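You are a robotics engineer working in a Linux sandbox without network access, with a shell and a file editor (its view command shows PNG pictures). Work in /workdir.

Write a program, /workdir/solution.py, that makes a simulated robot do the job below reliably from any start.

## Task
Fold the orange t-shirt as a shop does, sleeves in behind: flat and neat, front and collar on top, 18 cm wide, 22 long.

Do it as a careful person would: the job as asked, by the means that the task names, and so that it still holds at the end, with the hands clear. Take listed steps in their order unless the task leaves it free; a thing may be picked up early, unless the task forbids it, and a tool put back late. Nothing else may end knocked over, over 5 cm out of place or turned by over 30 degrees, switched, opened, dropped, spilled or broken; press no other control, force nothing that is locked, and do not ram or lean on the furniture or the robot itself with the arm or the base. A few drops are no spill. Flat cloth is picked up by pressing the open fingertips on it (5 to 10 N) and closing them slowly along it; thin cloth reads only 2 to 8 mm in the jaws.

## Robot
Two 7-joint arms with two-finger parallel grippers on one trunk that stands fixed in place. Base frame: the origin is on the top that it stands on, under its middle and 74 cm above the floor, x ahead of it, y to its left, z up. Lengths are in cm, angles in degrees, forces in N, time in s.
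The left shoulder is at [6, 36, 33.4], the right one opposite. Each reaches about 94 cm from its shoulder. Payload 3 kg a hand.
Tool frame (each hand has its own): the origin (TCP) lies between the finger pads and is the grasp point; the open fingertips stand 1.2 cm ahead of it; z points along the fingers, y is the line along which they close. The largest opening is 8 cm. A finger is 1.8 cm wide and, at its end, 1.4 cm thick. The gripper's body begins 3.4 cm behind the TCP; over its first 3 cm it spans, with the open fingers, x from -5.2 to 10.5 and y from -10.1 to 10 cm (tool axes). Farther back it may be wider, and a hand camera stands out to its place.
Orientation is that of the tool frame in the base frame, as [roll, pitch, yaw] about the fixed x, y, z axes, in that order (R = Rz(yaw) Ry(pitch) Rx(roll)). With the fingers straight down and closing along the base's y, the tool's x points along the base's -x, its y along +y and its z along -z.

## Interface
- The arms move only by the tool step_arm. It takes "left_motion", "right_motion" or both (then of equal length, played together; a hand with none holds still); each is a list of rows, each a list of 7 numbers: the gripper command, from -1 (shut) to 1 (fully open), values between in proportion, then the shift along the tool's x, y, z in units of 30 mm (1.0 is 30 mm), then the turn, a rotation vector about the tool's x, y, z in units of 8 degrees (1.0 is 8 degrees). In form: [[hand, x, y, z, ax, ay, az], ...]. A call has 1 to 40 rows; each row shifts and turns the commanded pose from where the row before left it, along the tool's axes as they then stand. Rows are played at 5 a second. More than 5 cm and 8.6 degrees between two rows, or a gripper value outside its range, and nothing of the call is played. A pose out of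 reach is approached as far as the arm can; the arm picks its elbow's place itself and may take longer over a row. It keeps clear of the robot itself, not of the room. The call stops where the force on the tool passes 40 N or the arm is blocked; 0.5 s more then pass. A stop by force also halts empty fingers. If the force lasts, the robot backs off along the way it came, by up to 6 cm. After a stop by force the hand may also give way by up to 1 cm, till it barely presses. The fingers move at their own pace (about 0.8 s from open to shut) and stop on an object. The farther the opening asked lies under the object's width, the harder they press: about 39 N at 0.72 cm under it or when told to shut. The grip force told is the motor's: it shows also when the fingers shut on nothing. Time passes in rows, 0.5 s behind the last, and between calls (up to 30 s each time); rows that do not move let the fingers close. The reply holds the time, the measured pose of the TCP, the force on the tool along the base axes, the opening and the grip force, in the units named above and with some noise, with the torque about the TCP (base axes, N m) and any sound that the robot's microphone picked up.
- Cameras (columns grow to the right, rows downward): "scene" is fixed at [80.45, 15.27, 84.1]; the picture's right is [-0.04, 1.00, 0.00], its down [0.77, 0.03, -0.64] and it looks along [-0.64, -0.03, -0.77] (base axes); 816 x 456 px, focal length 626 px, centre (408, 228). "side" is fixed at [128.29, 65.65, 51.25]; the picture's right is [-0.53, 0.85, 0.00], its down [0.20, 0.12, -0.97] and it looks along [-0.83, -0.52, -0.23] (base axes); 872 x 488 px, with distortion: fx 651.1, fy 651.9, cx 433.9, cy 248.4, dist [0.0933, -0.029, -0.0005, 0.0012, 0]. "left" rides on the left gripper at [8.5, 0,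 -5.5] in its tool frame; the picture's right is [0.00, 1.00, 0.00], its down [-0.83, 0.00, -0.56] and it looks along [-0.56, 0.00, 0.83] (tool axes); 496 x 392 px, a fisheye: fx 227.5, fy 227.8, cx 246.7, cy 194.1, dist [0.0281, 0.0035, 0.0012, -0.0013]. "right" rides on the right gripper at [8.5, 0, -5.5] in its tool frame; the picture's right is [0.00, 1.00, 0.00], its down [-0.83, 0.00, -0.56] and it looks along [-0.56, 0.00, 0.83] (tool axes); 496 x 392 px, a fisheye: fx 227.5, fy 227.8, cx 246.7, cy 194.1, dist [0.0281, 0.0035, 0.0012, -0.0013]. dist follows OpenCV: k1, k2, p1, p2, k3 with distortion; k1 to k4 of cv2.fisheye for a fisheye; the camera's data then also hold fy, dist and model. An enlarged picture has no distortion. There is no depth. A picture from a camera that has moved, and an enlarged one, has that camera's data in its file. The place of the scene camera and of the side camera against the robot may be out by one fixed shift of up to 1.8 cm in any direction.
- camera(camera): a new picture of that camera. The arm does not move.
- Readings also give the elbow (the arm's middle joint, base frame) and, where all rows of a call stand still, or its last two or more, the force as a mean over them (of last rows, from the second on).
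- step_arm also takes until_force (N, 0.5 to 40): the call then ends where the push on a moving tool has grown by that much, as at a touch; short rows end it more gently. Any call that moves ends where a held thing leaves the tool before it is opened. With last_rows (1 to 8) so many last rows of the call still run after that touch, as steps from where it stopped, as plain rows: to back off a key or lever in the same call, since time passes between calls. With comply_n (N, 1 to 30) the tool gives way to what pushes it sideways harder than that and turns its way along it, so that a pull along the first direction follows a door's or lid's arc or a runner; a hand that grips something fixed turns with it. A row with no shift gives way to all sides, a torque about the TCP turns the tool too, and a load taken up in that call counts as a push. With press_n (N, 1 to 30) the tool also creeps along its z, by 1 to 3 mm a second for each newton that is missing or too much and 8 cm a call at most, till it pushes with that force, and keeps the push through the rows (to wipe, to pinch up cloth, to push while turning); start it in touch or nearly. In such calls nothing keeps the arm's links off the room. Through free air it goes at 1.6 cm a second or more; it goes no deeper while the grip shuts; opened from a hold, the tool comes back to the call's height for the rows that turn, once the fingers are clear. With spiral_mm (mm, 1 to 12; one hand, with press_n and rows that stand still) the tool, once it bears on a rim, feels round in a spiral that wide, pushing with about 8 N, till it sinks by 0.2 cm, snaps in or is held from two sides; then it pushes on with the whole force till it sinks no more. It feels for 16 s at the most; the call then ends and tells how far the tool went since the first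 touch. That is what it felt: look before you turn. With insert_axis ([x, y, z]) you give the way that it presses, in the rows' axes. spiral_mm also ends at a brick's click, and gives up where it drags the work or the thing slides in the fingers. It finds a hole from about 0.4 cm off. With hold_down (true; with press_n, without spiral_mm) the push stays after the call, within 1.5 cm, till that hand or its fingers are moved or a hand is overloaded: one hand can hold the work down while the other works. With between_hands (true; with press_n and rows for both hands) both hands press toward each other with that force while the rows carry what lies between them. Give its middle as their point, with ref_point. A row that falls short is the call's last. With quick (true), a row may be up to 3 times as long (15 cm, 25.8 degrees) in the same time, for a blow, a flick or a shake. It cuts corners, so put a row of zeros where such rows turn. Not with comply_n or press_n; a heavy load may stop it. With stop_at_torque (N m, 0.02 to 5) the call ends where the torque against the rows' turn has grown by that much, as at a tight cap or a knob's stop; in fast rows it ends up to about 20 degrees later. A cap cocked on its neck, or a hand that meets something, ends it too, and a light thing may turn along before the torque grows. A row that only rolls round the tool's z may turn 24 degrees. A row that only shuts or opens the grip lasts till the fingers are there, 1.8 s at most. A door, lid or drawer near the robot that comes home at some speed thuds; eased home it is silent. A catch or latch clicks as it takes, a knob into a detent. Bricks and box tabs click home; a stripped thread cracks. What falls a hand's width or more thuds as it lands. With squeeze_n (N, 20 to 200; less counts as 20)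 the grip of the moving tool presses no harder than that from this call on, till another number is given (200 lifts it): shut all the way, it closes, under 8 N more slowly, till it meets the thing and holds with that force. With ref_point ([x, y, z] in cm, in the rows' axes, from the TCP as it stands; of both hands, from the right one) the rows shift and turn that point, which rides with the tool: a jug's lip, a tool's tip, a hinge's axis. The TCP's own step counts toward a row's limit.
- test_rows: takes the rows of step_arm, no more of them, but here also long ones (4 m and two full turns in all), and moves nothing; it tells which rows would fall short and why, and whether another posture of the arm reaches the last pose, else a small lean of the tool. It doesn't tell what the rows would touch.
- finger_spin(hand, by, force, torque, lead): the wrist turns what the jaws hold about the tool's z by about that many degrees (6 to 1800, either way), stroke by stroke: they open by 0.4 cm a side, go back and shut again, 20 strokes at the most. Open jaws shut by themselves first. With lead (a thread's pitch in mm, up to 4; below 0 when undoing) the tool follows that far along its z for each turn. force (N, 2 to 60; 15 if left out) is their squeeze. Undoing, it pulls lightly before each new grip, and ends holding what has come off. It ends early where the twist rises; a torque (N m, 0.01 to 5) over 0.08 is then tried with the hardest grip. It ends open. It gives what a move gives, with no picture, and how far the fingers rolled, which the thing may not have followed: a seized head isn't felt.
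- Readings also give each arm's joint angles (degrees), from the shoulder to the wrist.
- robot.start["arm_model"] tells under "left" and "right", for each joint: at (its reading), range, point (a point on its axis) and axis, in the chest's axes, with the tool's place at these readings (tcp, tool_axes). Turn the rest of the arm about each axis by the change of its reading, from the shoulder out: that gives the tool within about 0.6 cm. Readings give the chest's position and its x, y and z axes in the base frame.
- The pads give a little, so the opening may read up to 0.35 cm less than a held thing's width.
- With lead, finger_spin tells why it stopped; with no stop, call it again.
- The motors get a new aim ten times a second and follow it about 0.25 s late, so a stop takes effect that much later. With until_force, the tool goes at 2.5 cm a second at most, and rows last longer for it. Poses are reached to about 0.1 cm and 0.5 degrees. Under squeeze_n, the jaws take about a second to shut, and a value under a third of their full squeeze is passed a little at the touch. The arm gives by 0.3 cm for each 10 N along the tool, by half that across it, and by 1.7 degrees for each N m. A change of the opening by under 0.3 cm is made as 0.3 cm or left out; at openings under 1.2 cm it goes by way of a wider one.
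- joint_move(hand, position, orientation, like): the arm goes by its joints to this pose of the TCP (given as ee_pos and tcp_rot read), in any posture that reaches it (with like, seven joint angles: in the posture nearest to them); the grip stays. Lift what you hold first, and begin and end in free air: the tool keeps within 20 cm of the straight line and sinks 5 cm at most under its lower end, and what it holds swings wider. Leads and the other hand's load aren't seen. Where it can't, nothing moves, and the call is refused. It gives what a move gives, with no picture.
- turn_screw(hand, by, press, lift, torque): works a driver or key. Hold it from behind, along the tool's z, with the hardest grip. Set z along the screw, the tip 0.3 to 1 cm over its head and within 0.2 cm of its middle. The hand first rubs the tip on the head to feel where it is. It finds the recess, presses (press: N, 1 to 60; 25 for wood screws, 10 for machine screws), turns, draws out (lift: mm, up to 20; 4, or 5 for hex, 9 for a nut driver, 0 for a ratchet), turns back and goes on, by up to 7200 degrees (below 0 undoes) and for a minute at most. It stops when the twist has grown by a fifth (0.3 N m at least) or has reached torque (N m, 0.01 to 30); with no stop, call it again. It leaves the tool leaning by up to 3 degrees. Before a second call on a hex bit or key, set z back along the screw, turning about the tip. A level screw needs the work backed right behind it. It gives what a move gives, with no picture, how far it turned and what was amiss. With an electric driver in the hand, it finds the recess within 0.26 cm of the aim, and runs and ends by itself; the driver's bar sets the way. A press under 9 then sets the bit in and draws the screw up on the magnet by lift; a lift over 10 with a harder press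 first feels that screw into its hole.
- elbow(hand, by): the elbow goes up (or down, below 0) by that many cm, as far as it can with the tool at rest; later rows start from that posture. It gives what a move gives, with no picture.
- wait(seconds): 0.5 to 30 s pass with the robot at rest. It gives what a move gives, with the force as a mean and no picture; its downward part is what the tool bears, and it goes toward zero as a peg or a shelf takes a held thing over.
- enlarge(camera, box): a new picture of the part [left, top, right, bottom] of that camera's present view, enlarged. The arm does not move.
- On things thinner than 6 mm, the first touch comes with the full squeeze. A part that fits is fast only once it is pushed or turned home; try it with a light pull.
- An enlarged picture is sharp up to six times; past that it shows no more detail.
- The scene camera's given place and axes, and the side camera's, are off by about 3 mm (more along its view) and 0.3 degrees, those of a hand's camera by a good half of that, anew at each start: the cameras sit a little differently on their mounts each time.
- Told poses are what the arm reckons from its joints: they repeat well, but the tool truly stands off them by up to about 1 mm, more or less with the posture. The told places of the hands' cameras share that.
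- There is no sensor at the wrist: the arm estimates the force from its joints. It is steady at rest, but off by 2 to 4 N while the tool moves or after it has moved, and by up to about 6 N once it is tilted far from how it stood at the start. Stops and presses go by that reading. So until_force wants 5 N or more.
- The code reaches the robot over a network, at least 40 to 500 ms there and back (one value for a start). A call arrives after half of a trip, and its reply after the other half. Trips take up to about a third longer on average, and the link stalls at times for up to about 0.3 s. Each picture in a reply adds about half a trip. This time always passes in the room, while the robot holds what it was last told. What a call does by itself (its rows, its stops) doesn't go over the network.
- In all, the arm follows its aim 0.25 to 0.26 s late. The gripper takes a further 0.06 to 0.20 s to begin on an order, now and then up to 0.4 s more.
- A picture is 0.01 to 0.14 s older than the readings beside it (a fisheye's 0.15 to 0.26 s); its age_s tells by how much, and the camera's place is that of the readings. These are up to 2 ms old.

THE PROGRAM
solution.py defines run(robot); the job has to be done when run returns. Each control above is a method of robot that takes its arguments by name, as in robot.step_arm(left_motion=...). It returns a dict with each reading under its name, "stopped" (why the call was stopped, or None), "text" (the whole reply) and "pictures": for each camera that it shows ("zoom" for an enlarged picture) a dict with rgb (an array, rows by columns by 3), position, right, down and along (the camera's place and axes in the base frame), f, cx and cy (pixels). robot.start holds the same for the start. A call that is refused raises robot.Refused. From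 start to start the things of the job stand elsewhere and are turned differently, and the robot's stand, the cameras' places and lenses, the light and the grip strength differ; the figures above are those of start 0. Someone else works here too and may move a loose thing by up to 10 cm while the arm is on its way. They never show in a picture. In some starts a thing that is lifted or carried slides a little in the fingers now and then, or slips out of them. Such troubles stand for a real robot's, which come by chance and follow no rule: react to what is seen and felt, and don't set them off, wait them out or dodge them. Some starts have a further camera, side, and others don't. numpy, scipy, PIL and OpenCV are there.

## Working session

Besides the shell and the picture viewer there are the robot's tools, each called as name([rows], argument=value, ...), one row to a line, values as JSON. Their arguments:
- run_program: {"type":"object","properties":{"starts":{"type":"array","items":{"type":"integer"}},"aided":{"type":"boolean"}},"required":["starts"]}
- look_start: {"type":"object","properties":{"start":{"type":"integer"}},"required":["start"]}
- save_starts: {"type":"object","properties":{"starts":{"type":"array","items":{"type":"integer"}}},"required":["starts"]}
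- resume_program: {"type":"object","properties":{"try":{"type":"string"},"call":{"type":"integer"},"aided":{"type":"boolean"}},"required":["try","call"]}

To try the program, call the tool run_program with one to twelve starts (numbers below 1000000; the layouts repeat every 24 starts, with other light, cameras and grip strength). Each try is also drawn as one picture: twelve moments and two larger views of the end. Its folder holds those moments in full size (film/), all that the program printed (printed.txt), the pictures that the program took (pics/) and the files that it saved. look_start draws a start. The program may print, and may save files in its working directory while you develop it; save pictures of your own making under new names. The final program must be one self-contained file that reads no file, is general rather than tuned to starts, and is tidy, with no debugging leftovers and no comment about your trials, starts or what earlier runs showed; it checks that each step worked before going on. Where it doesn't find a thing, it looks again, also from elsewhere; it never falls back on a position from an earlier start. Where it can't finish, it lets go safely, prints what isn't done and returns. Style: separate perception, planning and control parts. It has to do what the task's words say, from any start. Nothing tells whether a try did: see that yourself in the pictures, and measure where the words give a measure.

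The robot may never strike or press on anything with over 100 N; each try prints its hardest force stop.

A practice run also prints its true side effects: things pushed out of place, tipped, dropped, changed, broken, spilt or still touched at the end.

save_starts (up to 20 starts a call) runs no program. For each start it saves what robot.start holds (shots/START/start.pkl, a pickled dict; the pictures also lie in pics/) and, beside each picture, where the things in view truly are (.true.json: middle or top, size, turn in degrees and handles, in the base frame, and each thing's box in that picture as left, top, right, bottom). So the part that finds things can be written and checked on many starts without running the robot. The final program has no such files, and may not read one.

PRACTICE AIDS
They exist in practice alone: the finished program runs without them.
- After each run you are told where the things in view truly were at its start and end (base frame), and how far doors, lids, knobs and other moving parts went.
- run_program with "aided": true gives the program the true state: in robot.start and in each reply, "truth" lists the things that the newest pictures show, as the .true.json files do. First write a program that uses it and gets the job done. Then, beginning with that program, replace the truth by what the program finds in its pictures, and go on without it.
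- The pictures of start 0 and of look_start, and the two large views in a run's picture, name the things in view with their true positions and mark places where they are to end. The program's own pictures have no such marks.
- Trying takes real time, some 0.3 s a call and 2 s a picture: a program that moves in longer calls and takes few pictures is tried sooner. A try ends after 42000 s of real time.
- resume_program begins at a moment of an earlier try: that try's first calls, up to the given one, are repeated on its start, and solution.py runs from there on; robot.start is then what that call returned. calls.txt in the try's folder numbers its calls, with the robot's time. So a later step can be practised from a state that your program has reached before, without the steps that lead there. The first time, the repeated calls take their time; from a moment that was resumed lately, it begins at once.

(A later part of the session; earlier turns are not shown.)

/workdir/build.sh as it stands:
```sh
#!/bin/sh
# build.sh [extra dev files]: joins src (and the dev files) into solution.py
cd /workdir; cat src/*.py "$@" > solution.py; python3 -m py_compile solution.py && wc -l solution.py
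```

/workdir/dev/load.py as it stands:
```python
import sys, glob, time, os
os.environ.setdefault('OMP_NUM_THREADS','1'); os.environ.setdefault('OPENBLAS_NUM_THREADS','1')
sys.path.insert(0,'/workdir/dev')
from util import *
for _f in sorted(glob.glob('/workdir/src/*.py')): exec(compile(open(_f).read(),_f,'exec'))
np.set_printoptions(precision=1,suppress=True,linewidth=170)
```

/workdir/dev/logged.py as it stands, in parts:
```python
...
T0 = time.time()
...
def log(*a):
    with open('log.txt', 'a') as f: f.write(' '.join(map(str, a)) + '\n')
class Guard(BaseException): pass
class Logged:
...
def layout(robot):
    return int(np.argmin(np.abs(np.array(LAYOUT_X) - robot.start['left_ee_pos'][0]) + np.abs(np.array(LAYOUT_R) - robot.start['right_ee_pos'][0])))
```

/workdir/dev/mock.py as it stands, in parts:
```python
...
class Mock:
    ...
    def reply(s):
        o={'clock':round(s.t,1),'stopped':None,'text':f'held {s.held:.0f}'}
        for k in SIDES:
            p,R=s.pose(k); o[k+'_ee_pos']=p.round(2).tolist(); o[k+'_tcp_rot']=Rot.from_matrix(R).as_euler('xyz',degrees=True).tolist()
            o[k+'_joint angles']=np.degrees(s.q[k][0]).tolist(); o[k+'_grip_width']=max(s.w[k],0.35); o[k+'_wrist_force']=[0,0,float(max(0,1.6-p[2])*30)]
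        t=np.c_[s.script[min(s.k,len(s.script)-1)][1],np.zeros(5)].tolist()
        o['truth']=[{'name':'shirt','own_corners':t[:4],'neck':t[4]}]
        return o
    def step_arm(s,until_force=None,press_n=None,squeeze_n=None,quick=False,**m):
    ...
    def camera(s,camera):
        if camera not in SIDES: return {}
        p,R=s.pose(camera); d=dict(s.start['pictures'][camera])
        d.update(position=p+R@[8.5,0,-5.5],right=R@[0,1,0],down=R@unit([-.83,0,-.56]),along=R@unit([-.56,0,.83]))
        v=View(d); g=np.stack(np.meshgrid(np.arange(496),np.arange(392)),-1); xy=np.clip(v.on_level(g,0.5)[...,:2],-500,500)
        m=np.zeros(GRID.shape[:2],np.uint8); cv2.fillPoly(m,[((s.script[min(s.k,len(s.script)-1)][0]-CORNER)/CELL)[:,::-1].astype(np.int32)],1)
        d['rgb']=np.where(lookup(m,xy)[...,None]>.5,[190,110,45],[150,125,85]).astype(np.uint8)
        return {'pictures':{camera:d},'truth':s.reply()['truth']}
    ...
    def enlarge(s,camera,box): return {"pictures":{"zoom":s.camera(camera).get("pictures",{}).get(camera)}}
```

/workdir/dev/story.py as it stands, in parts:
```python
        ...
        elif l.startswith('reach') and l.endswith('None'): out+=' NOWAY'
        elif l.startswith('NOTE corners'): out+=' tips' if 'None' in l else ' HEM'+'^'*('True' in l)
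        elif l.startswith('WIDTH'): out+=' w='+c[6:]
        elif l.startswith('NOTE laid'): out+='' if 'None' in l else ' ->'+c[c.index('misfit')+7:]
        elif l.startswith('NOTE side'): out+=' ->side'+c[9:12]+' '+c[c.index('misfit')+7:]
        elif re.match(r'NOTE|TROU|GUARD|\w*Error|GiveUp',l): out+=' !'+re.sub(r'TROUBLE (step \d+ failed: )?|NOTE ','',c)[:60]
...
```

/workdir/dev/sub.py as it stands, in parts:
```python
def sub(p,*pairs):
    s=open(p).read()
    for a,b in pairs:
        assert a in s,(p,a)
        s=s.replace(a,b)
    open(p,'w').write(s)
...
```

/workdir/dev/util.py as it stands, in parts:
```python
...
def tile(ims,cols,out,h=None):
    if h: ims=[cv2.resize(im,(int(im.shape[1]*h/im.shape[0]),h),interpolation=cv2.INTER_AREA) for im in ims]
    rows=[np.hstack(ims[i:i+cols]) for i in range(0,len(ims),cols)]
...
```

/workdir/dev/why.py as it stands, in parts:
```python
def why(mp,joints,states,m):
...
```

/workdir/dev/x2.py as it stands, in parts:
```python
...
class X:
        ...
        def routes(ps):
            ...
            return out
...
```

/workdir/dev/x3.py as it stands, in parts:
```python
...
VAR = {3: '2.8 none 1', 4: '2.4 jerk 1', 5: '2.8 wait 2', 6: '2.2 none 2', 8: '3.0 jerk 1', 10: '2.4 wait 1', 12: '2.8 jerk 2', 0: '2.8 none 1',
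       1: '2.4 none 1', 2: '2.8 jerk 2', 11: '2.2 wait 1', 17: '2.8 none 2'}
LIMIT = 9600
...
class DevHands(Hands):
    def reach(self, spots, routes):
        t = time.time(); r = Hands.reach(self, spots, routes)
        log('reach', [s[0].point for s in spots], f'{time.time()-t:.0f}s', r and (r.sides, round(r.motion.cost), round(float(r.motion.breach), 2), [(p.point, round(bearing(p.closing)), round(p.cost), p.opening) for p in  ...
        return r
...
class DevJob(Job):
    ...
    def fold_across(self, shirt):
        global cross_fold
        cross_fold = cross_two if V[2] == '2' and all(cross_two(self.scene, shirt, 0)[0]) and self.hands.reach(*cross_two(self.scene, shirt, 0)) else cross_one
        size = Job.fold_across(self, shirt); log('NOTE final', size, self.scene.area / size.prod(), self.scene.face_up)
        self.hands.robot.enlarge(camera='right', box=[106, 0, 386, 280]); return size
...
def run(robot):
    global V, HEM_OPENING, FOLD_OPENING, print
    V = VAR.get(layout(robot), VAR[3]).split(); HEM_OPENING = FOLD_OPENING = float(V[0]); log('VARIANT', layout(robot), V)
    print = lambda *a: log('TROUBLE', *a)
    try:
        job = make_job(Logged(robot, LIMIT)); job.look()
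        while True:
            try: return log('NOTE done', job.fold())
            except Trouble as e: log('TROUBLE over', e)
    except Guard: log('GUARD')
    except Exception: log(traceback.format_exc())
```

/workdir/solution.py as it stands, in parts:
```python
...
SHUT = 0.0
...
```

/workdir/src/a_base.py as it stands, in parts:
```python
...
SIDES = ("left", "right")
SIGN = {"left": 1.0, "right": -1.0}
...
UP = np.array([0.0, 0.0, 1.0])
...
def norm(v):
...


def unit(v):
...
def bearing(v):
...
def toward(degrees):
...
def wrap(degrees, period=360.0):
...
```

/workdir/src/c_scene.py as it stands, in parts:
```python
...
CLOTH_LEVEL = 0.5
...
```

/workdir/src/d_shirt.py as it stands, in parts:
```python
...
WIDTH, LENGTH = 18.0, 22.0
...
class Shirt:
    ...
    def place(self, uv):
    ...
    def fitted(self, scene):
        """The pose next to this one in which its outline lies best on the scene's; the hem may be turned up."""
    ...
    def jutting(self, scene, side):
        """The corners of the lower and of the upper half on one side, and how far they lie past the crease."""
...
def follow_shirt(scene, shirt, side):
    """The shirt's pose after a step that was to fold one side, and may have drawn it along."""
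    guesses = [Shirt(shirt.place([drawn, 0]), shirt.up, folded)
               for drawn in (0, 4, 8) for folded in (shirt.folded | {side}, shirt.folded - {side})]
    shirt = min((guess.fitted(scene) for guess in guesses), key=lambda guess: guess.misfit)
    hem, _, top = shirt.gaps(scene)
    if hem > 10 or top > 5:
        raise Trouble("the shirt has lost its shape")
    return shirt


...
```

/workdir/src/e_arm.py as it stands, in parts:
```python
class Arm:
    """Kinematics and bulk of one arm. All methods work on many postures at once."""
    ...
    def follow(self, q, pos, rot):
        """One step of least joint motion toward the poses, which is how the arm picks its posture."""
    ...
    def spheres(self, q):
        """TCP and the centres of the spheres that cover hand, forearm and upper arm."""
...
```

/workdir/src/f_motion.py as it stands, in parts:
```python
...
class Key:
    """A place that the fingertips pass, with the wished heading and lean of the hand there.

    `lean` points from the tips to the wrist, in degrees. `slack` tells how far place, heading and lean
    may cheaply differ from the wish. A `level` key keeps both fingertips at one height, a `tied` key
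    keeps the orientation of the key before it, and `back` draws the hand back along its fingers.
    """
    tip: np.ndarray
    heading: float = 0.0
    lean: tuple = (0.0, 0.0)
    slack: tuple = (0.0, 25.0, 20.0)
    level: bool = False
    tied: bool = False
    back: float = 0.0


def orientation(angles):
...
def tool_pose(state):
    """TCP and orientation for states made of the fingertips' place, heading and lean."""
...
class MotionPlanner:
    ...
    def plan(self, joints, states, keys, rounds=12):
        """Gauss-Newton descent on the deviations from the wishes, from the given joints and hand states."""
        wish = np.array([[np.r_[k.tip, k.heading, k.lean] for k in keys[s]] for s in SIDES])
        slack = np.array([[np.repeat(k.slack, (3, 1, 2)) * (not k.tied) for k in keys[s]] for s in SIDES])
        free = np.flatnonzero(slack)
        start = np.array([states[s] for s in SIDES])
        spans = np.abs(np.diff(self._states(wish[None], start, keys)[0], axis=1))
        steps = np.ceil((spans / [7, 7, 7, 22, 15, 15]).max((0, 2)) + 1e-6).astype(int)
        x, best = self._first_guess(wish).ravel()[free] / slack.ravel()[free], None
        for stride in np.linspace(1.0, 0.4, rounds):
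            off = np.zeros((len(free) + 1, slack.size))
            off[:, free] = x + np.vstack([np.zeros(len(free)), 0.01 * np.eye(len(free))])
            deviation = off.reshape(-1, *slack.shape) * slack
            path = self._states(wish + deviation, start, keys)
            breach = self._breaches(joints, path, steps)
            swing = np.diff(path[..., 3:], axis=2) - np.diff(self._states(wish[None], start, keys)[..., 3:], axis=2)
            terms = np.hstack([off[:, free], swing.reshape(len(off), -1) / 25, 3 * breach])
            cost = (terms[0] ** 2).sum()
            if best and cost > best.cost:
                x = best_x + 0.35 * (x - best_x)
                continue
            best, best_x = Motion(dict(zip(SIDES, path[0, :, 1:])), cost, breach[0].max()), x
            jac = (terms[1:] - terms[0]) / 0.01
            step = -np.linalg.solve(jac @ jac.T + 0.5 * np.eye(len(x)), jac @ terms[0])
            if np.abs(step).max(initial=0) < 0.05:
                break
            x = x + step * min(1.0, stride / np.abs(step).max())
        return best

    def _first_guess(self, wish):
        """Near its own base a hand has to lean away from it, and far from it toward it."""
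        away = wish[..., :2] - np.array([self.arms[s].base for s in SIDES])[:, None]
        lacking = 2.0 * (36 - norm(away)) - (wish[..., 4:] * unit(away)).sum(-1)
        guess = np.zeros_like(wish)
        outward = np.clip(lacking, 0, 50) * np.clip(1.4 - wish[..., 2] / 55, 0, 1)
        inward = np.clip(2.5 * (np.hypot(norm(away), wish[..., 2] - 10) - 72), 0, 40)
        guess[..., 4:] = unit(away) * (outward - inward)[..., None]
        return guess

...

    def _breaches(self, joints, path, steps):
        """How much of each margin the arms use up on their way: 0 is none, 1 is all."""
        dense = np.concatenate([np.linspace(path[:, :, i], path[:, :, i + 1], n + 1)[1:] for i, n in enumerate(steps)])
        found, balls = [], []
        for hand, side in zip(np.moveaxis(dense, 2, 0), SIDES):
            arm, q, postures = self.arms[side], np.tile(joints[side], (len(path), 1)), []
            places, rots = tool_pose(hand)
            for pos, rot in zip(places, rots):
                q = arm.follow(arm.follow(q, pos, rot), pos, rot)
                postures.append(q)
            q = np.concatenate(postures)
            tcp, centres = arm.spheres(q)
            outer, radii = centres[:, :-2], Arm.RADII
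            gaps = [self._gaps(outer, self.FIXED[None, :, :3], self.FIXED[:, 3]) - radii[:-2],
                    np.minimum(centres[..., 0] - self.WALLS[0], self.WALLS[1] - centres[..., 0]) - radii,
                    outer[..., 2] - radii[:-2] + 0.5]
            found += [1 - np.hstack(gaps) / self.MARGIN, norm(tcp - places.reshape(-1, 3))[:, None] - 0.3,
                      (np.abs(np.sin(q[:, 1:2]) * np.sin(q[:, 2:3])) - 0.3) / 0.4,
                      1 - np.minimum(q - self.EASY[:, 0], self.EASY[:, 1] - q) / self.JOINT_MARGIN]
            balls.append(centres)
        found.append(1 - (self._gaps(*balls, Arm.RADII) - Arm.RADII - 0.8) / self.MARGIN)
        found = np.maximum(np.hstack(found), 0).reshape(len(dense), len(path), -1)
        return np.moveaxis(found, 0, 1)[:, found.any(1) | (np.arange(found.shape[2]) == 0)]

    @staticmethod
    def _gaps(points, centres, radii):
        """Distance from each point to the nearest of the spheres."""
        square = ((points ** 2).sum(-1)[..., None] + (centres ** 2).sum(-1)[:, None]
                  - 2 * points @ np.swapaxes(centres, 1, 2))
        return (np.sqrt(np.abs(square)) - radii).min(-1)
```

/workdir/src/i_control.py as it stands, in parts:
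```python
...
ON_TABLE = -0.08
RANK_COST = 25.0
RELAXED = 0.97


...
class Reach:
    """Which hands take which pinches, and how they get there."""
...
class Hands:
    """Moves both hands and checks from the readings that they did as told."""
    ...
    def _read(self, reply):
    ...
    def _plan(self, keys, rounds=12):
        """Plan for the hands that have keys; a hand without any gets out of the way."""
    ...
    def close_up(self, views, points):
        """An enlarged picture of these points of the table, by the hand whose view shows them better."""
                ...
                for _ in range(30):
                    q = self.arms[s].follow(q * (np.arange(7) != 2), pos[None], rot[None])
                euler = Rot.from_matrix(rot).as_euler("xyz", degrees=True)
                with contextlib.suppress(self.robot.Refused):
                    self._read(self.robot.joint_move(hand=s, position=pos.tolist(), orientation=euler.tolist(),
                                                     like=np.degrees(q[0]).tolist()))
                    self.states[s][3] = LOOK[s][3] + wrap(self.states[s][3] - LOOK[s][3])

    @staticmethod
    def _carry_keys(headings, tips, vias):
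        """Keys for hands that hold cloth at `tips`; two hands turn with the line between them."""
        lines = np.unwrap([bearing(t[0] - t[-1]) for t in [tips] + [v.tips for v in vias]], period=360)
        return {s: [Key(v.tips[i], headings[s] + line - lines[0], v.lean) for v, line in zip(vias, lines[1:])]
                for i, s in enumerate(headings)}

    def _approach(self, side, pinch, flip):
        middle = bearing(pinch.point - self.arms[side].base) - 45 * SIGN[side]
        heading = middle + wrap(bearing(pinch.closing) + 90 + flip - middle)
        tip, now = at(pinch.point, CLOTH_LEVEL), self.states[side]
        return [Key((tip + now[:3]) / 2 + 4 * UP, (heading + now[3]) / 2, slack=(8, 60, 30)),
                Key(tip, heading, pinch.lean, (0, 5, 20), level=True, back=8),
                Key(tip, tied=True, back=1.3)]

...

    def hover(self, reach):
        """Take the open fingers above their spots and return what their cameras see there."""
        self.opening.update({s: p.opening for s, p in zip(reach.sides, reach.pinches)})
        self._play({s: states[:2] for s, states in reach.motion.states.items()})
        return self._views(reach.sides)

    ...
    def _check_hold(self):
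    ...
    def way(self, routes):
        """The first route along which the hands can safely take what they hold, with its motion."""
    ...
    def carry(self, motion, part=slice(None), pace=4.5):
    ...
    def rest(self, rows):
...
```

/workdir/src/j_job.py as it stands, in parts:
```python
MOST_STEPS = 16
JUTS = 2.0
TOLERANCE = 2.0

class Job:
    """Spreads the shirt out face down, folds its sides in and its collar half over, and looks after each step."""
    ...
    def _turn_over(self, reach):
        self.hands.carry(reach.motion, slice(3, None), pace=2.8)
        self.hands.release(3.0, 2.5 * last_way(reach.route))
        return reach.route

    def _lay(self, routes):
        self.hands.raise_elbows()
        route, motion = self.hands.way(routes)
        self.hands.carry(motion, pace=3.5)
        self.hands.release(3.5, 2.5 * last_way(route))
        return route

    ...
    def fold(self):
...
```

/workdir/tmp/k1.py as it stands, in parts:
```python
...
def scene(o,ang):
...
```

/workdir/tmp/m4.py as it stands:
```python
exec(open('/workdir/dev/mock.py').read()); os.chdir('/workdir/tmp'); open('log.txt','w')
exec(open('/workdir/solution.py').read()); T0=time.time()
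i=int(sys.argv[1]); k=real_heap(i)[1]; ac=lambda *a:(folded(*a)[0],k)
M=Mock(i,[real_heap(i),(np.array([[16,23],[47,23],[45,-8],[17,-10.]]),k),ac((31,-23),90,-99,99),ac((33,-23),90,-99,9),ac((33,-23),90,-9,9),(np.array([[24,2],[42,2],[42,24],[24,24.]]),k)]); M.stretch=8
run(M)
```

```bash
cd /workdir; cat dev/zoom.py; ls runs/011_start41 runs/011_start41/pics | grep -v json | tr '\n' ' '
```

```text
exec(open('/workdir/dev/load.py').read())
# zoom.py cols px run:index ... : the enlarged pictures, laid out on the table
cols,n=int(sys.argv[1]),int(sys.argv[2]); ims=[]
g=np.dstack([*np.meshgrid(np.linspace(2,56,n),np.linspace(-28,28,int(n*56/54)),indexing='ij')]); g=np.dstack([g,0*g[...,0]+.5])
for a in sys.argv[3:]:
    r,k=a.split(':'); Z=sorted(glob.glob(f'/workdir/runs/{r}/pics/*zoom.png'))
    for i in eval(f'list(range(len(Z)))[{k.replace("~",":")}]' if '~' in k else f'[{k}]'):
        im=View(pic(Z[i])).sample(g)[0].astype(float); im=np.clip(im*225/np.percentile(im[...,0],97),0,255).astype(np.uint8); cv2.putText(im,f'{r}:{i}',(4,16),0,.55,(255,255,255),1); ims.append(im)
tile(ims,cols,'/workdir/tmp/s.jpg')
runs/011_start41: calls.txt film film.png log.txt pics printed.txt solution.py  runs/011_start41/pics: 000_left.png 000_right.png 000_scene.png 000_side.png 002_left.png 003_right.png 004_zoom.png 007_left.png 008_right.png 024_left.png 025_right.png 026_zoom.png 029_left.png 030_right.png 039_scene.png 048_left.png 049_right.png 050_zoom.png 053_left.png 054_right.png 064_scene.png 071_left.png 072_right.png 073_zoom.png 076_left.png 082_scene.png 087_left.png 088_right.png 089_zoom.png 093_left.png 098_scene.png 102_left.png 103_right.png 104_zoom.png 107_right.png 113_scene.png 118_left.png 119_right.png 120_zoom.png 123_left.png 124_right.png 131_scene.png 136_left.png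 137_right.png 138_zoom.png 140_zoom.png 
```

```bash
cd /workdir && python3 dev/zoom.py 3 440 011_start41:1 011_start41:2 011_start41:3 011_start41:5 011_start41:6 011_start41:7 && grep -A3 "reach" runs/011_start41/log.txt | grep reach | tail -1 | cut -c1-500
```

```text
reach [array([ 32.8, -15.3]), array([ 20.7, -10.5])] 13s (('left', 'right'), 58, 0.73, [(array([ 20., -11.]), -51, 2, 2.8), (array([ 32.8, -14.8]), -76, 5, 2.8)], [array([  19.9,  -11.1,    8.5, -142.1,   -0.6,   -0.4,   31.1,   24.6,    2.6, -139.6,   14.2,   36.4]), array([ 36.2, -14.3,   7.8, 188.5,  24.5,   3.7,  42.6,  20.8,   2.6, 178.3,  32.1, -19.4])])
```

View /workdir/tmp/s.jpg

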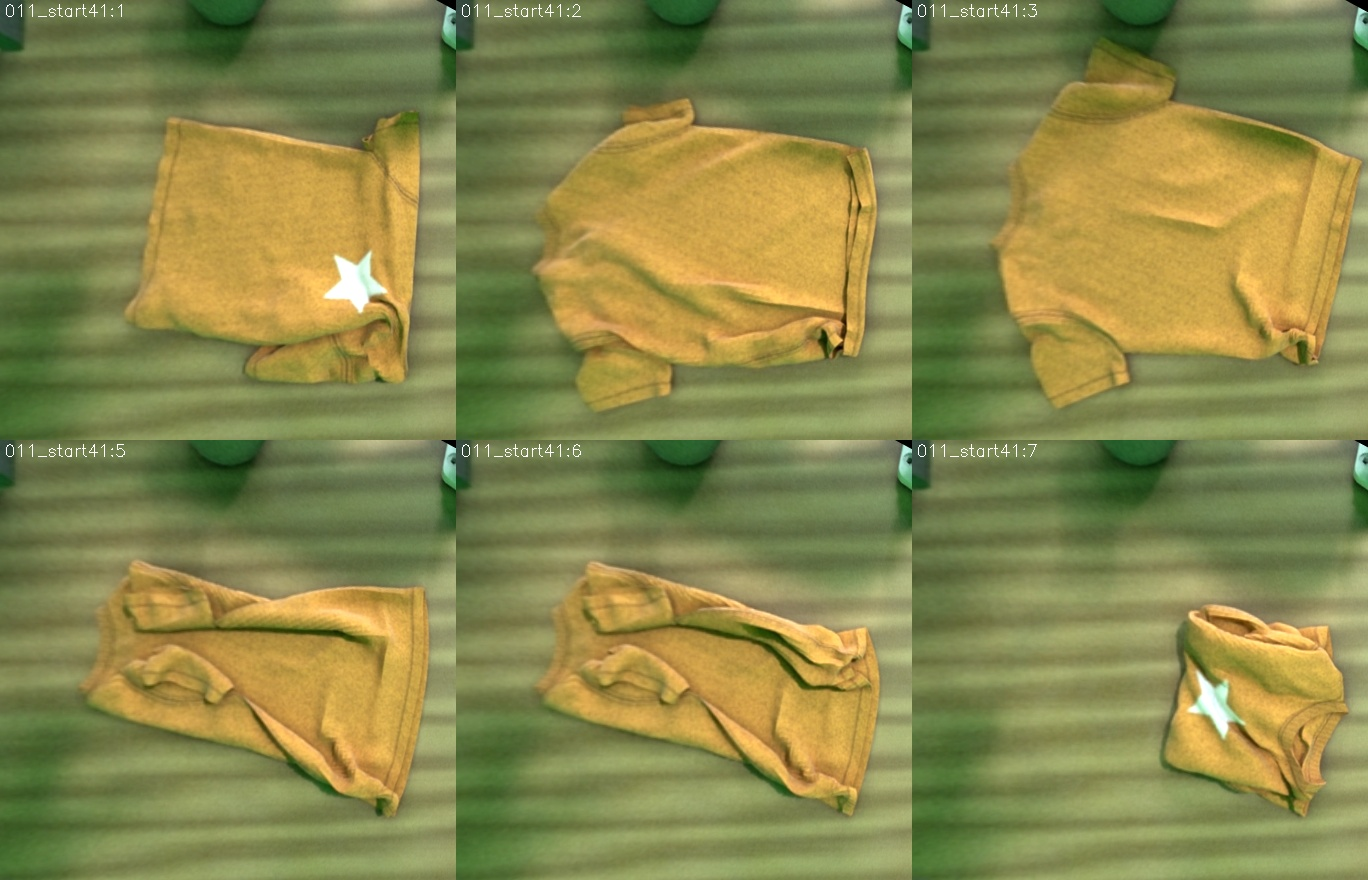

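```bash
cd /workdir && cat dev/sub.py dev/why.py && python3 - <<'EOF'
import re
p='/workdir/src/f_motion.py'; s=open(p).read()
a=s.index('    def _breaches(self'); b=s.index('    @staticmethod\n    def _gaps')
s=s[:a]+'''    def _breaches(self, joints, path, steps):
        """How much of each margin the arms use up on their way: 0 is none, 1 is all."""
        dense = np.concatenate([np.linspace(path[:, :, i], path[:, :, i + 1], n + 1)[1:] for i, n in enumerate(steps)])
        found, balls = zip(*(self.sweep(s, joints[s], hand) for s, hand in zip(SIDES, np.moveaxis(dense, 2, 0))))
        found = np.dstack([*found, self.mutual(*balls)])
        return np.moveaxis(found, 0, 1)[:, found.any(1) | (np.arange(found.shape[2]) == 0)]

    def sweep(self, side, joints, paths):
        """Breaches and sphere centres of one arm along many paths of hand states, by step and path."""
        arm, q, postures = self.arms[side], np.tile(joints, (paths.shape[1], 1)), []
        places, rots = tool_pose(paths)
        for pos, rot in zip(places, rots):
            q = arm.follow(arm.follow(q, pos, rot), pos, rot)
            postures.append(q)
        q = np.concatenate(postures)
        tcp, centres = arm.spheres(q)
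        outer, radii = centres[:, :-2], Arm.RADII
        gaps = [self._gaps(outer, self.FIXED[:, :3], self.FIXED[:, 3]) - radii[:-2],
                np.minimum(centres[..., 0] - self.WALLS[0], self.WALLS[1] - centres[..., 0]) - radii,
                outer[..., 2] - radii[:-2] + 0.5]
        found = np.hstack([1 - np.hstack(gaps) / self.MARGIN, norm(tcp - places.reshape(-1, 3))[:, None] - 0.3,
                           (np.abs(np.sin(q[:, 1:2]) * np.sin(q[:, 2:3])) - 0.3) / 0.4,
                           1 - np.minimum(q - self.EASY[:, 0], self.EASY[:, 1] - q) / self.JOINT_MARGIN])
        return np.maximum(found, 0).reshape(*paths.shape[:2], -1), centres.reshape(*paths.shape[:2], -1, 3)

    def mutual(self, left, right):
        """Breaches of the margin between the two arms, from their sphere centres."""
        return np.maximum(1 - (self._gaps(left, right, Arm.RADII) - Arm.RADII - 0.8) / self.MARGIN, 0)

'''+s[b:]
s=s.replace('''(centres ** 2).sum(-1)[:, None]
                  - 2 * points @ np.swapaxes(centres, 1, 2))''','''(centres ** 2).sum(-1)[..., None, :]
                  - 2 * points @ np.swapaxes(centres, -1, -2))''')
s=s.replace('''    keeps the orientation of the key before it, and `back` draws the hand back along its fingers.
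''','''    keeps the orientation of the key before it, and `back` draws the hand back along its fingers.
    The search begins at the lean `guess`, where there is one.
''').replace('''    back: float = 0.0
''','''    back: float = 0.0
    guess: tuple = (np.nan, np.nan)
''')
s=s.replace('self._first_guess(wish).ravel()','self._first_guess(wish, keys).ravel()').replace('def _first_guess(self, wish):','def _first_guess(self, wish, keys):')
s=s.replace('''        guess[..., 4:] = unit(away) * (outward - inward)[..., None]
''','''        given = np.array([[k.guess for k in keys[s]] for s in SIDES]) - wish[..., 4:]
        guess[..., 4:] = np.where(np.isnan(given), unit(away) * (outward - inward)[..., None], given)
''')
open(p,'w').write(s)

p='/workdir/src/i_control.py'; s=open(p).read()
a=s.index('    def _approach(self'); b=s.index('    def hover(self')
s=s[:a]+'''    def _approach(self, side, pinch, state):
        tip, heading, now = state[:3], state[3], self.states[side]
        return [Key((tip + now[:3]) / 2 + 4 * UP, (heading + now[3]) / 2, slack=(8, 60, 30), guess=state[4:] / 2),
                Key(tip, heading, pinch.lean, (0, 5, 20), level=True, back=8, guess=state[4:]),
                Key(tip, tied=True, back=1.3)]

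    def _stances(self, side, spot):
        """The pinches of a spot with the states in which one hand can take them, their costs and the arm's spheres."""
        pinches, states = [], []
        for pinch, flip, lean in itertools.product(spot, (0, 180), range(-52, 53, 13)):
            middle = bearing(pinch.point - self.arms[side].base) - 45 * SIGN[side]
            heading = middle + wrap(bearing(pinch.closing) + 90 + flip - middle)
            pinches.append(pinch)
            states.append(np.r_[pinch.point, CLOTH_LEVEL, heading, lean * toward(heading)])
        pinches, states = np.array(pinches), np.array(states)
        breaches, balls = self.planner.sweep(side, self.joints[side], np.linspace(self.states[side], states, 12)[1:])
        costs = [p.cost + 4 * (norm(state[4:] - p.lean) / 20) ** 2 for p, state in zip(pinches, states)]
        free = breaches[-1].max(1) < 1
        return pinches[free], states[free], (costs + 25 * (breaches[-1] ** 2).sum(1))[free], balls[-1, free]

    def _choices(self, sides, spots):
        """The cheapest ways for these hands to stand on their spots together, no two of them with like headings."""
        pinches, states, costs, balls = zip(*map(self._stances, sides, spots))
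        total = sum(np.ix_(*costs))
        if len(sides) == 2 and total.size:
            breaches = self.planner.mutual(balls[0][:, None], balls[1][None])
            total = np.where(breaches.max(-1) < 1.3, total + 25 * (breaches ** 2).sum(-1), np.inf)
        for _ in range(MOST_CHOICES):
            if not np.isfinite(total).any():
                return
            picks = np.unravel_index(np.argmin(total), total.shape)
            taken = [p[i] for p, i in zip(pinches, picks)]
            yield total[picks], sides, taken, [self._approach(s, p, st[i]) for s, p, st, i in zip(sides, taken, states, picks)]
            total[np.ix_(*(np.abs(st[:, 3] - st[i, 3]) < 12 for st, i in zip(states, picks)))] = np.inf

    def reach(self, spots, routes):
        """The best safe way to pinch the spots, one hand for each, and carry them along a route; or None.

        `routes` gives the routes, best first, for the pinches in the order left hand, right hand.
        """
        if len(spots) == 1:
            shares = [((s,), spots) for s in SIDES]
        else:
            shares = [(SIDES, (a, b)) for a, b in (spots, spots[::-1])
                      if norm(a[0].point - b[0].point) > 9 and unit(a[0].point - b[0].point)[1] > -0.6]
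        choices = sorted((choice for share in shares for choice in self._choices(*share)), key=lambda choice: choice[0])
        found = []
        for estimate, sides, pinches, keys in choices:
            for rank, route in enumerate(routes(pinches)):
                if len(found) > 3 or any(cost < estimate + RANK_COST * rank for cost, _ in found):
                    break
                onward = self._carry_keys({s: k[1].heading for s, k in zip(sides, keys)}, [p.point for p in pinches], route)
                for s, k in zip(sides, keys):
                    for key in onward[s][:3]:
                        if norm(key.tip - k[1].tip) < 9:
                            key.guess = k[1].guess
                motion = self._plan({s: k + onward[s] for s, k in zip(sides, keys)})
                if motion.safe:
                    cost = motion.cost + RANK_COST * rank + sum(p.cost for p in pinches)
                    found.append((cost, Reach(sides, pinches, route, motion)))
        return min(found, key=lambda way: way[0])[1] if found else None

'''+s[b:]
s=s.replace('RANK_COST = 25.0\n','RANK_COST = 25.0\nMOST_CHOICES = 16\n')
open(p,'w').write(s)
EOF
export OMP_NUM_THREADS=1 OPENBLAS_NUM_THREADS=1; (PRE='HEM_DOUBT=5' timeout 550 python3 tmp/m3.py 3 0 > tmp/o1.txt 2>&1 & PRE='HEM_DOUBT=5' timeout 550 python3 tmp/m3.py 1 6 > tmp/o2.txt 2>&1; wait); cat tmp/o1.txt tmp/o2.txt | cut -c1-220
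```

```text
def sub(p,*pairs):
    s=open(p).read()
    for a,b in pairs:
        assert a in s,(p,a)
        s=s.replace(a,b)
    open(p,'w').write(s)
def cut(p,a,b,new):
    s=open(p).read(); i=s.index(a); j=s.index(b,i) if b else len(s); open(p,'w').write(s[:i]+new+s[j:])
def why(mp,joints,states,m):
    out=[]; balls={}
    path=np.array([np.vstack([states[s],m.states[s]]) for s in SIDES])
    dense=np.concatenate([np.linspace(path[:,i],path[:,i+1],9)[1:] for i in range(path.shape[1]-1)])
    for j,s in enumerate(SIDES):
        arm=mp.arms[s]; q=joints[s][None]; Q=[]; P,R=tool_pose(dense[:,j])
        for p,r in zip(P,R): q=arm.follow(arm.follow(q,p[None],r[None]),p[None],r[None]); Q.append(q[0])
        Q=np.array(Q); tcp,c=arm.spheres(Q); balls[s]=c
        for name,b in dict(fixed=1-(mp._gaps(c[:,:-2],mp.FIXED[None,:,:3],mp.FIXED[:,3])-Arm.RADII[:-2])/2,wall=1-(np.minimum(c[...,0]-mp.WALLS[0],mp.WALLS[1]-c[...,0])-Arm.RADII)/2,table=1-(c[...,2]-Arm.RADII+.5)/2,swivel=(np.abs(np.sin(Q[:,1:2])*np.sin(Q[:,2:3]))-.3)/.4,ik=norm(tcp-P)[:,None]-.3,joint=1-np.minimum(Q-mp.EASY[:,0],mp.EASY[:,1]-Q)/mp.JOINT_MARGIN).items():
            t,k=np.unravel_index(b.argmax(),b.shape)
            if b.max()>.8: out.append(f'{s[0]}.{name}[{k}]={b.max():.1f}@{(t+1)/8-1:.1f}')
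    b=1-(mp._gaps(balls['left'],balls['right'],Arm.RADII)-Arm.RADII)/2; t,k=np.unravel_index(b.argmax(),b.shape)
    if b.max()>.8: out.append(f'arms[{k}]={b.max():.1f}@{(t+1)/8-1:.1f}')
    return ' '.join(out)
_plan=MotionPlanner.plan
def plan_dbg(self,joints,states,keys,**k):
    m=_plan(self,joints,states,keys,**k)
    if not m.safe: log('   unsafe',len(keys['left']),round(m.breach,1),[int(keys[s][min(1,len(keys[s])-1)].heading) for s in SIDES],why(self,joints,states,m))
    return m
MotionPlanner.plan=plan_dbg
start 3
   [[19.0, 0.0], [9.0, 7.0]] 31s ('lr', 112, 0.7, [4, 15], [[-23, 45, -19, 11, 1, -10], [253, 5, 17, 271, 8, 34]], [[38.0, -21.0], [13.0, -21.0]])
   [[37.0, -10.0], [12.0, -7.0]] 15s ('lr', 21, 0.4, [15, 0], [[-97, -2, -12, -93, 15, 2], [126, 6, -8, 134, 7, -33]], [[14.0, -21.0], [37.0, -21.0]])
   [[40.0, -22.0], [44.0, 11.0]] 7s ('lr', 14, 0.3, [62, 0], [[-180, 10, 0, -166, -34, -9], [-43, 8, -7, -20, -11, 20]], [[32.0, 10.0], [37.0, -22.0]])
   [[18.0, -22.0], [10.0, 11.0]] 1s ('lr', 39, 0.2, [4, 0], [[-4, 27, -2, -32, 38, 0], [50, 22, 26, 20, 38, 1]], [[38.0, 9.0], [29.0, -22.0]])
   [[25.0, 19.0], [41.0, 19.0]] 24s ('lr', 69, 0.7, [0, 4], [[-224, 9, -8, -246, -1, -3], [13, 27, 6, 21, 21, -24]], [[25.0, -21.0], [41.0, -20.0]])
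  END the folded shirt, 18.3 cm wide and 21.8 cm long, is not neat
start 0
   [[16.0, -10.0], [27.0, 5.0]] 16s ('lr', 45, 0.8, [4, 4], [[-151, 28, 15, -200, 6, -3], [141, 24, -19, 84, 12, -11]], [[37.0, 21.0], [12.0, 21.0]])
   [[12.0, 10.0], [37.0, 7.0]] 8s ('lr', 20, 0.3, [0, 4], [[-131, 5, 6, -124, 3, 31], [109, -2, 6, 95, 20, -3]], [[36.0, 21.0], [13.0, 21.0]])
   [[39.0, 20.0], [39.0, -13.0]] 5s ('lr', 14, 0.1, [53, 95], [[-180, 15, 0, -181, -8, -23], [180, 13, 0, 181, -18, 21]], [[33.0, 20.0], [32.0, -12.0]])
   [[14.0, 22.0], [6.0, -11.0]] 1s ('lr', 53, 0.3, [0, 15], [[-40, 30, -25, -10, 39, -1], [-9, 37, -6, 17, 38, 0]], [[25.0, 21.0], [33.0, -9.0]])
   [[21.0, -19.0], [37.0, -19.0]] 19s ('lr', 47, 0.4, [4, 0], [[25, 4, 2, 32, 13, -26], [-39, 15, -12, -42, 24, 14]], [[21.0, 20.0], [37.0, 21.0]])
  END the folded shirt, 18.5 cm wide and 22.0 cm long, is not neat
start 1
   [[26.0, 3.0], [13.0, -11.0]] 7s ('lr', 21, 0.2, [15, 4], [[-98, 4, 28, -148, -1, 15], [201, 19, 7, 144, 7, 0]], [[44.0, 21.0], [18.0, 21.0]])
   [[43.0, -10.0], [18.0, -7.0]] 16s ('lr', 21, 0.3, [4, 0], [[-291, -5, -14, -273, 9, -5], [-50, 4, -5, -48, 3, -30]], [[20.0, -21.0], [42.0, -21.0]])
   [[46.0, -22.0], [54.0, 11.0]] 6s ('lr', 17, 0.2, [0, 0], [[21, 5, 2, 37, -6, -14], [-44, 6, -6, -9, -12, 19]], [[28.0, 10.0], [37.0, -22.0]])
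   [[18.0, -22.0], [10.0, 11.0]] 1s ('lr', 39, 0.2, [4, 0], [[-3, 27, -2, -32, 38, 0], [49, 23, 26, 19, 38, 1]], [[38.0, 9.0], [29.0, -22.0]])
   [[25.0, 19.0], [41.0, 18.0]] 26s ('lr', 66, 0.7, [0, 4], [[-222, 9, -8, -245, -1, -4], [12, 27, 6, 27, 19, -23]], [[25.0, -22.0], [42.0, -20.0]])
  END the folded shirt, 18.3 cm wide and 21.8 cm long, is not neat
start 6
   [[18.0, -2.0], [24.0, 16.0]] 30s ('lr', 33, 0.6, [4, 4], [[-124, 18, 26, -183, 5, 2], [150, -7, 4, 84, 6, -11]], [[38.0, 21.0], [13.0, 21.0]])
   [[14.0, 10.0], [38.0, 7.0]] 9s ('lr', 19, 0.3, [0, 4], [[48, 8, 9, 58, 5, 35], [109, -2, 6, 100, 20, 2]], [[37.0, 21.0], [14.0, 21.0]])
   [[40.0, 22.0], [44.0, -11.0]] 7s ('lr', 16, 0.3, [0, 62], [[-131, 9, 11, -146, -2, -16], [180, 9, 0, 165, -35, 9]], [[37.0, 21.0], [32.0, -11.0]])
   [[18.0, 22.0], [10.0, -11.0]] 1s ('lr', 39, 0.2, [0, 4], [[-44, 25, -24, -13, 38, -1], [3, 28, 1, 31, 38, 0]], [[29.0, 21.0], [38.0, -9.0]])
   [[25.0, -19.0], [41.0, -19.0]] 27s ('lr', 78, 0.8, [15, 4], [[-3, 28, -1, 16, 10, 30], [208, 11, 6, 213, 1, 13]], [[41.0, 19.0], [25.0, 19.0]])
  END the folded shirt, 18.3 cm wide and 22.6 cm long, is not neat
```

```bash
cd /workdir && python3 - <<'EOF'
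exec(open('dev/sub.py').read())
sub('src/d_shirt.py',('''    shirt = min((guess.fitted(scene) for guess in guesses), key=lambda guess: guess.misfit)
    hem, _, top''','''    middle = shirt.place([0, LENGTH])
    shirt = min((guess.fitted(scene) for guess in guesses),
                key=lambda guess: guess.misfit + max(norm(guess.place([0, LENGTH]) - middle) - 11, 0))
    hem, _, top'''))
sub('src/j_job.py',('self.hands.carry(motion, pace=3.5)','self.hands.carry(motion, pace=LAY_PACE)'),('pace=2.8)','pace=FOLD_PACE)'),('JUTS = 2.0\n','LAY_PACE, FOLD_PACE = 3.5, 2.8\nJUTS = 2.0\n'))
sub('dev/why.py',('mp.FIXED[None,:,:3]','mp.FIXED[:,:3]'))
EOF
cat > dev/x4.py <<'EOF'

exec(open('/dev/null').read())
def dev_close(self):
    start = {s: self.opening[s] for s in self.holding}; n = 8; motions = {}
    for s in self.holding:
        z = np.r_[0.03 * (-1.0) ** np.arange(n - 1), 0.9]; rot = tool_pose(self.states[s])[1]
        grip = np.maximum(start[s] * (1 - np.arange(1, n + 1) / 4), 0) / 4 - 1
        motions[s + '_motion'] = np.column_stack([grip, np.outer(z, UP) @ rot / 3, np.zeros((n, 3))]).tolist()
    self.opening.update({s: SHUT for s in self.holding}); self._read(self.robot.step_arm(**motions))
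    return Hands.close(self) if self.reply['stopped'] else self._check_hold()
class DevHands(Hands):
    def reach(self, spots, routes):
        t = time.time(); r = Hands.reach(self, spots, routes)
        log('reach', [s[0].point for s in spots], f'{time.time()-t:.0f}s', r and (r.sides, round(r.motion.cost), round(float(r.motion.breach), 2), [(p.point, round(bearing(p.closing)), round(p.cost), round(float(p.opening), 1)) for p in r.pinches], [r.motion.states[s][[1, -1]].ravel() for s in r.sides]))
        return r
    def close(self):
        dev_close(self) if RAMP else Hands.close(self)
    def stretch(self, limit):
        w = Hands.stretch(self, limit); log('NOTE width', w, 'limit', limit)
        if WAIT and JOB.hem: self.rest(WAIT)
        if JOB.steps > 1: self.robot.camera(camera='scene')
        return w
    def release(self, *a):
        if JOB.steps > 1 and self.holding:
            for s in self.holding: self.robot.camera(camera=s)
        Hands.release(self, *a)
class DevJob(Job):
    def look(self, level=CLOTH_LEVEL):
        Job.look(self, level); sc = self.scene
        self.hands.robot.enlarge(camera='left', box=[106, 0, 386, 280]); log('LOOK', self.hands.robot.n, 'area', sc.area, 'edge', sc.edge, 'star', sc.print.sum() / 16)
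    def step(self, spots, routes, carry=None):
        self.kind = 'hang' if carry else 'fold'; log('STEP', self.kind, self.steps + 1)
        return Job.step(self, spots, routes, carry)
    def hang_by(self, corners):
        self.hem = corners.up is not None
        log('NOTE corners', corners.points.ravel(), corners.up, corners.face_up); return Job.hang_by(self, corners)
    def hang_once(self):
        if time.time() - T0 > LAST_HANG: raise Guard()
        sh = Job.hang_once(self); log('NOTE laid', sh, sh and sh.gaps(self.scene)); return sh
    def fold_side(self, shirt, side):
        sh = Job.fold_side(self, shirt, side); log('NOTE side', side, sh, [round(float(p), 1) for k in (-1, 1) for _, p in sh.jutting(self.scene, k)]); return sh
    def fold_across(self, shirt):
        size = Job.fold_across(self, shirt); log('NOTE final', size, self.scene.area / size.prod(), self.scene.face_up)
        self.hands.close_up(self.views, self.scene.outline); raise Guard()
def run(robot):
    global JOB, print
    k = min(VAR, key=lambda k: norm(np.subtract(k, robot.start['left_ee_pos'][:2]))); globals().update(BASE); globals().update(VAR[k]); log('VARIANT', VAR[k])
    print = lambda *a: log('TROUBLE', *a)
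    try:
        JOB = job = DevJob(Logged(robot, LIMIT)); job.hands.__class__ = DevHands; job.look()
        while True:
            try: return log('NOTE done', job.fold())
            except Trouble as e: log('TROUBLE over', e)
    except Guard: log('GUARD')
    except Exception: log(traceback.format_exc())
EOF
sed -i '2d' dev/x4.py; cat dev/story.py; ls shots | wc -l
```

```text
import sys,re,glob
# the steps of each try, one line each
for run in sorted(sum((glob.glob('/workdir/runs/'+a) for a in sys.argv[1:]),[])):
    out=''; n=T=0; w={}; closing=False
    for l in open(run+'/log.txt'):
        l=l.rstrip(); c=re.sub(r'array|np.float64|frozenset|[()]','',l); c=re.sub(r'(\d\.\d)\d+',r'\1',c); c=re.sub(r'\[ +','[',re.sub(' +',' ',c))
        if m:=re.match(r"  #(\d+) .* T=(\d+) stop=(.*)",l):
            n,T=m[1],m[2]
            if closing==1: closing=2
        elif m:=re.match(r"      (\w) p=.* w=(\S+)",l):
            if float(m[2])<1.5 and closing<2: out+=f' {m[1]}{m[2]}'; closing=1
        elif l.startswith('VARIANT'): out+=c[7:]
        elif l.startswith('STEP'): out+=f'\n #{n} T{T} {c[5:]}'; closing=0
        elif l.startswith('reach') and l.endswith('None'): out+=' NOWAY'
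        elif l.startswith('NOTE corners'): out+=' tips' if 'None' in l else ' HEM'+'^'*('True' in l)
        elif l.startswith('WIDTH'): out+=' w='+c[6:]
        elif l.startswith('NOTE laid'): out+='' if 'None' in l else ' ->'+c[c.index('misfit')+7:]
        elif l.startswith('NOTE side'): out+=' ->side'+c[9:12]+' '+c[c.index('misfit')+7:]
        elif re.match(r'NOTE|TROU|GUARD|\w*Error|GiveUp',l): out+=' !'+re.sub(r'TROUBLE (step \d+ failed: )?|NOTE ','',c)[:60]
    print('==',run[14:],out,'T',T)
24
```

save_starts(starts=[48,49,51,52,55,57,61,62,63,64,66,70])

```text
shots/48: start.pkl, pics/000_scene.true.json, pics/000_right.true.json, pics/000_left.true.json, pics/000_side.true.json
shots/49: start.pkl, pics/000_scene.true.json, pics/000_right.true.json, pics/000_left.true.json, pics/000_side.true.json
shots/51: start.pkl, pics/000_scene.true.json, pics/000_right.true.json, pics/000_left.true.json, pics/000_side.true.json
shots/52: start.pkl, pics/000_scene.true.json, pics/000_right.true.json, pics/000_left.true.json, pics/000_side.true.json
shots/55: start.pkl, pics/000_scene.true.json, pics/000_right.true.json, pics/000_left.true.json, pics/000_side.true.json
shots/57: start.pkl, pics/000_scene.true.json, pics/000_right.true.json, pics/000_left.true.json, pics/000_side.true.json
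shots/61: start.pkl, pics/000_scene.true.json, pics/000_right.true.json, pics/000_left.true.json, pics/000_side.true.json
shots/62: start.pkl, pics/000_scene.true.json, pics/000_right.true.json, pics/000_left.true.json, pics/000_side.true.json
shots/63: start.pkl, pics/000_scene.true.json, pics/000_right.true.json, pics/000_left.true.json, pics/000_side.true.json
shots/64: start.pkl, pics/000_scene.true.json, pics/000_right.true.json, pics/000_left.true.json, pics/000_side.true.json
shots/66: start.pkl, pics/000_scene.true.json, pics/000_right.true.json, pics/000_left.true.json, pics/000_side.true.json
shots/70: start.pkl, pics/000_scene.true.json, pics/000_right.true.json, pics/000_left.true.json, pics/000_side.true.json
```

```bash
cd /workdir && cat > dev/mkvar.py <<'EOF'
import pickle
def mkvar(path,variants,base,limit,last):
    V={tuple(pickle.load(open(f'/workdir/shots/{s}/start.pkl','rb'))['left_ee_pos'][:2]):v for s,v in variants.items()}
    open(path,'w').write(f'\nVAR = {V!r}\nBASE = {base!r}\nLIMIT, LAST_HANG = {limit}, {last}\n'); assert len(V)==len(variants)
EOF
python3 - <<'EOF'
exec(open('dev/mkvar.py').read())
S=[48,49,51,52,55,57,61,62,63,64,66,70]
g=[1,1,0,1,1,1,0,0,0,1,0]; rows=[g[-i:]+g[:-i] if i else g for i in range(11)]+[[0]*11]
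F=[('LAG',0.0,0.11),('WAIT',0,6),('LAY_PACE',3.5,2.2),('RAMP',0,1),('CROSS_RISE',0.7,0.45),('SIDE_RISE',0.8,0.55)]
V={s:{n:(a,b)[r[j]] for j,(n,a,b) in enumerate(F)} for s,r in zip(S,rows)}
mkvar('dev/v12.py',V,{},7800,5600)
for s in S: print(s,list(V[s].values()))
EOF
./build.sh dev/logged.py dev/v12.py dev/x4.py; export OMP_NUM_THREADS=1 OPENBLAS_NUM_THREADS=1
sed -i "s/^run(M)/HEM_DOUBT=6; run(M)/" tmp/m4.py; timeout 500 python3 tmp/m4.py 51; grep -v "^  \|TRUTH" tmp/log.txt | cut -c1-170
```

```text
48 [0.11, 6, 3.5, 1, 0.45, 0.55]
49 [0.0, 6, 2.2, 0, 0.45, 0.55]
51 [0.11, 0, 2.2, 1, 0.7, 0.55]
52 [0.0, 6, 3.5, 1, 0.45, 0.8]
55 [0.0, 0, 2.2, 0, 0.45, 0.55]
57 [0.0, 0, 3.5, 1, 0.7, 0.55]
61 [0.11, 0, 3.5, 0, 0.45, 0.8]
62 [0.11, 6, 3.5, 0, 0.7, 0.55]
63 [0.11, 6, 2.2, 0, 0.7, 0.8]
64 [0.0, 6, 2.2, 1, 0.7, 0.8]
66 [0.11, 0, 2.2, 1, 0.45, 0.8]
70 [0.0, 0, 3.5, 0, 0.7, 0.8]
1470 solution.py
VARIANT {'LAG': 0.11, 'WAIT': 0, 'LAY_PACE': 2.2, 'RAMP': 1, 'CROSS_RISE': 0.7, 'SIDE_RISE': 0.55}
LOOK 4 area 265.5 edge 60.0 star 0.0
NOTE corners [20.5 -0.7  8.3 12.1] None False
STEP hang 1
reach [array([19.3,  0.5]), array([ 9., 11.])] 8s (('left', 'right'), 63, 0.72, [(array([ 8.6, 10.2]), 100, 15, 6.2), (array([19.2,  0. ]), -150, 4, 5.0)], [array([  12. 
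NOTE width 20.155922739332162 limit 50.0
LOOK 24 area 953.8125 edge 60.0 star 0.0
NOTE laid None None
NOTE corners [ 17.4 -10.   44.7  -7.9] [-0.1  1. ] False
STEP hang 2
reach [array([18. , -9.1]), array([44. , -7.3])] 11s (('left', 'right'), 7, 0.24, [(array([18.9, -9.6]), 158, 4, 5.8), (array([44. , -7.3]), -138, 0, 5.7)], [array([  19.
NOTE width 27.21806971896822 limit 28.059633359154063
LOOK 48 area 1481.875 edge 60.0 star 0.0
NOTE laid Shirt(hem=array([ 31., -23.]), up=array([-0.,  1.]), folded=frozenset(), misfit=np.float64(0.15120715635898974)) [0.1 0.  0.3]
STEP fold 3
reach [array([ 45.7, -22.1]), array([53.6, 11.1])] 3s (('left', 'right'), 17, 0.12, [(array([53.6, 11.1]), -70, 0, 5.2), (array([ 45.7, -22.1]), -134, 0, 5.2)], [array([ 
LOOK 64 area 1135.5625 edge 60.0 star 0.0
NOTE side 1 Shirt(hem=array([ 33. , -23.1]), up=array([0., 1.]), folded=frozenset({1}), misfit=np.float64(0.20095610217401655)) [6.3, 14.6, -0.0, -0.0]
STEP fold 4
reach [array([ 18.3, -21.9]), array([10.2, 11. ])] 0s (('left', 'right'), 36, 0.21, [(array([10.2,  9.9]), 87, 4, 6.0), (array([ 18.3, -21.9]), 131, 0, 5.3)], [array([ 13
LOOK 78 area 785.125 edge 60.0 star 0.0
NOTE side -1 Shirt(hem=array([ 33. , -23.4]), up=array([0., 1.]), folded=frozenset({1, -1}), misfit=np.float64(0.1866105734139641)) [0.0, 0.0, 0.0, -0.0]
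STEP fold 5
reach [array([24.9, 16.3]), array([40.2, 17.9])] 14s (('left', 'right'), 48, 0.23, [(array([40.2, 17.9]), -44, 4, 7.6), (array([24.9, 16.3]), 77, 4, 7.4)], [array([ 42.1,
LOOK 94 area 377.5 edge 60.0 star 0.0
NOTE final [18.1 21.3] 0.9801932463089585 False
GUARD
```

```bash
cd /workdir && mkdir -p bak/012 && cp src/* bak/012/
```

```text
(no output)
```

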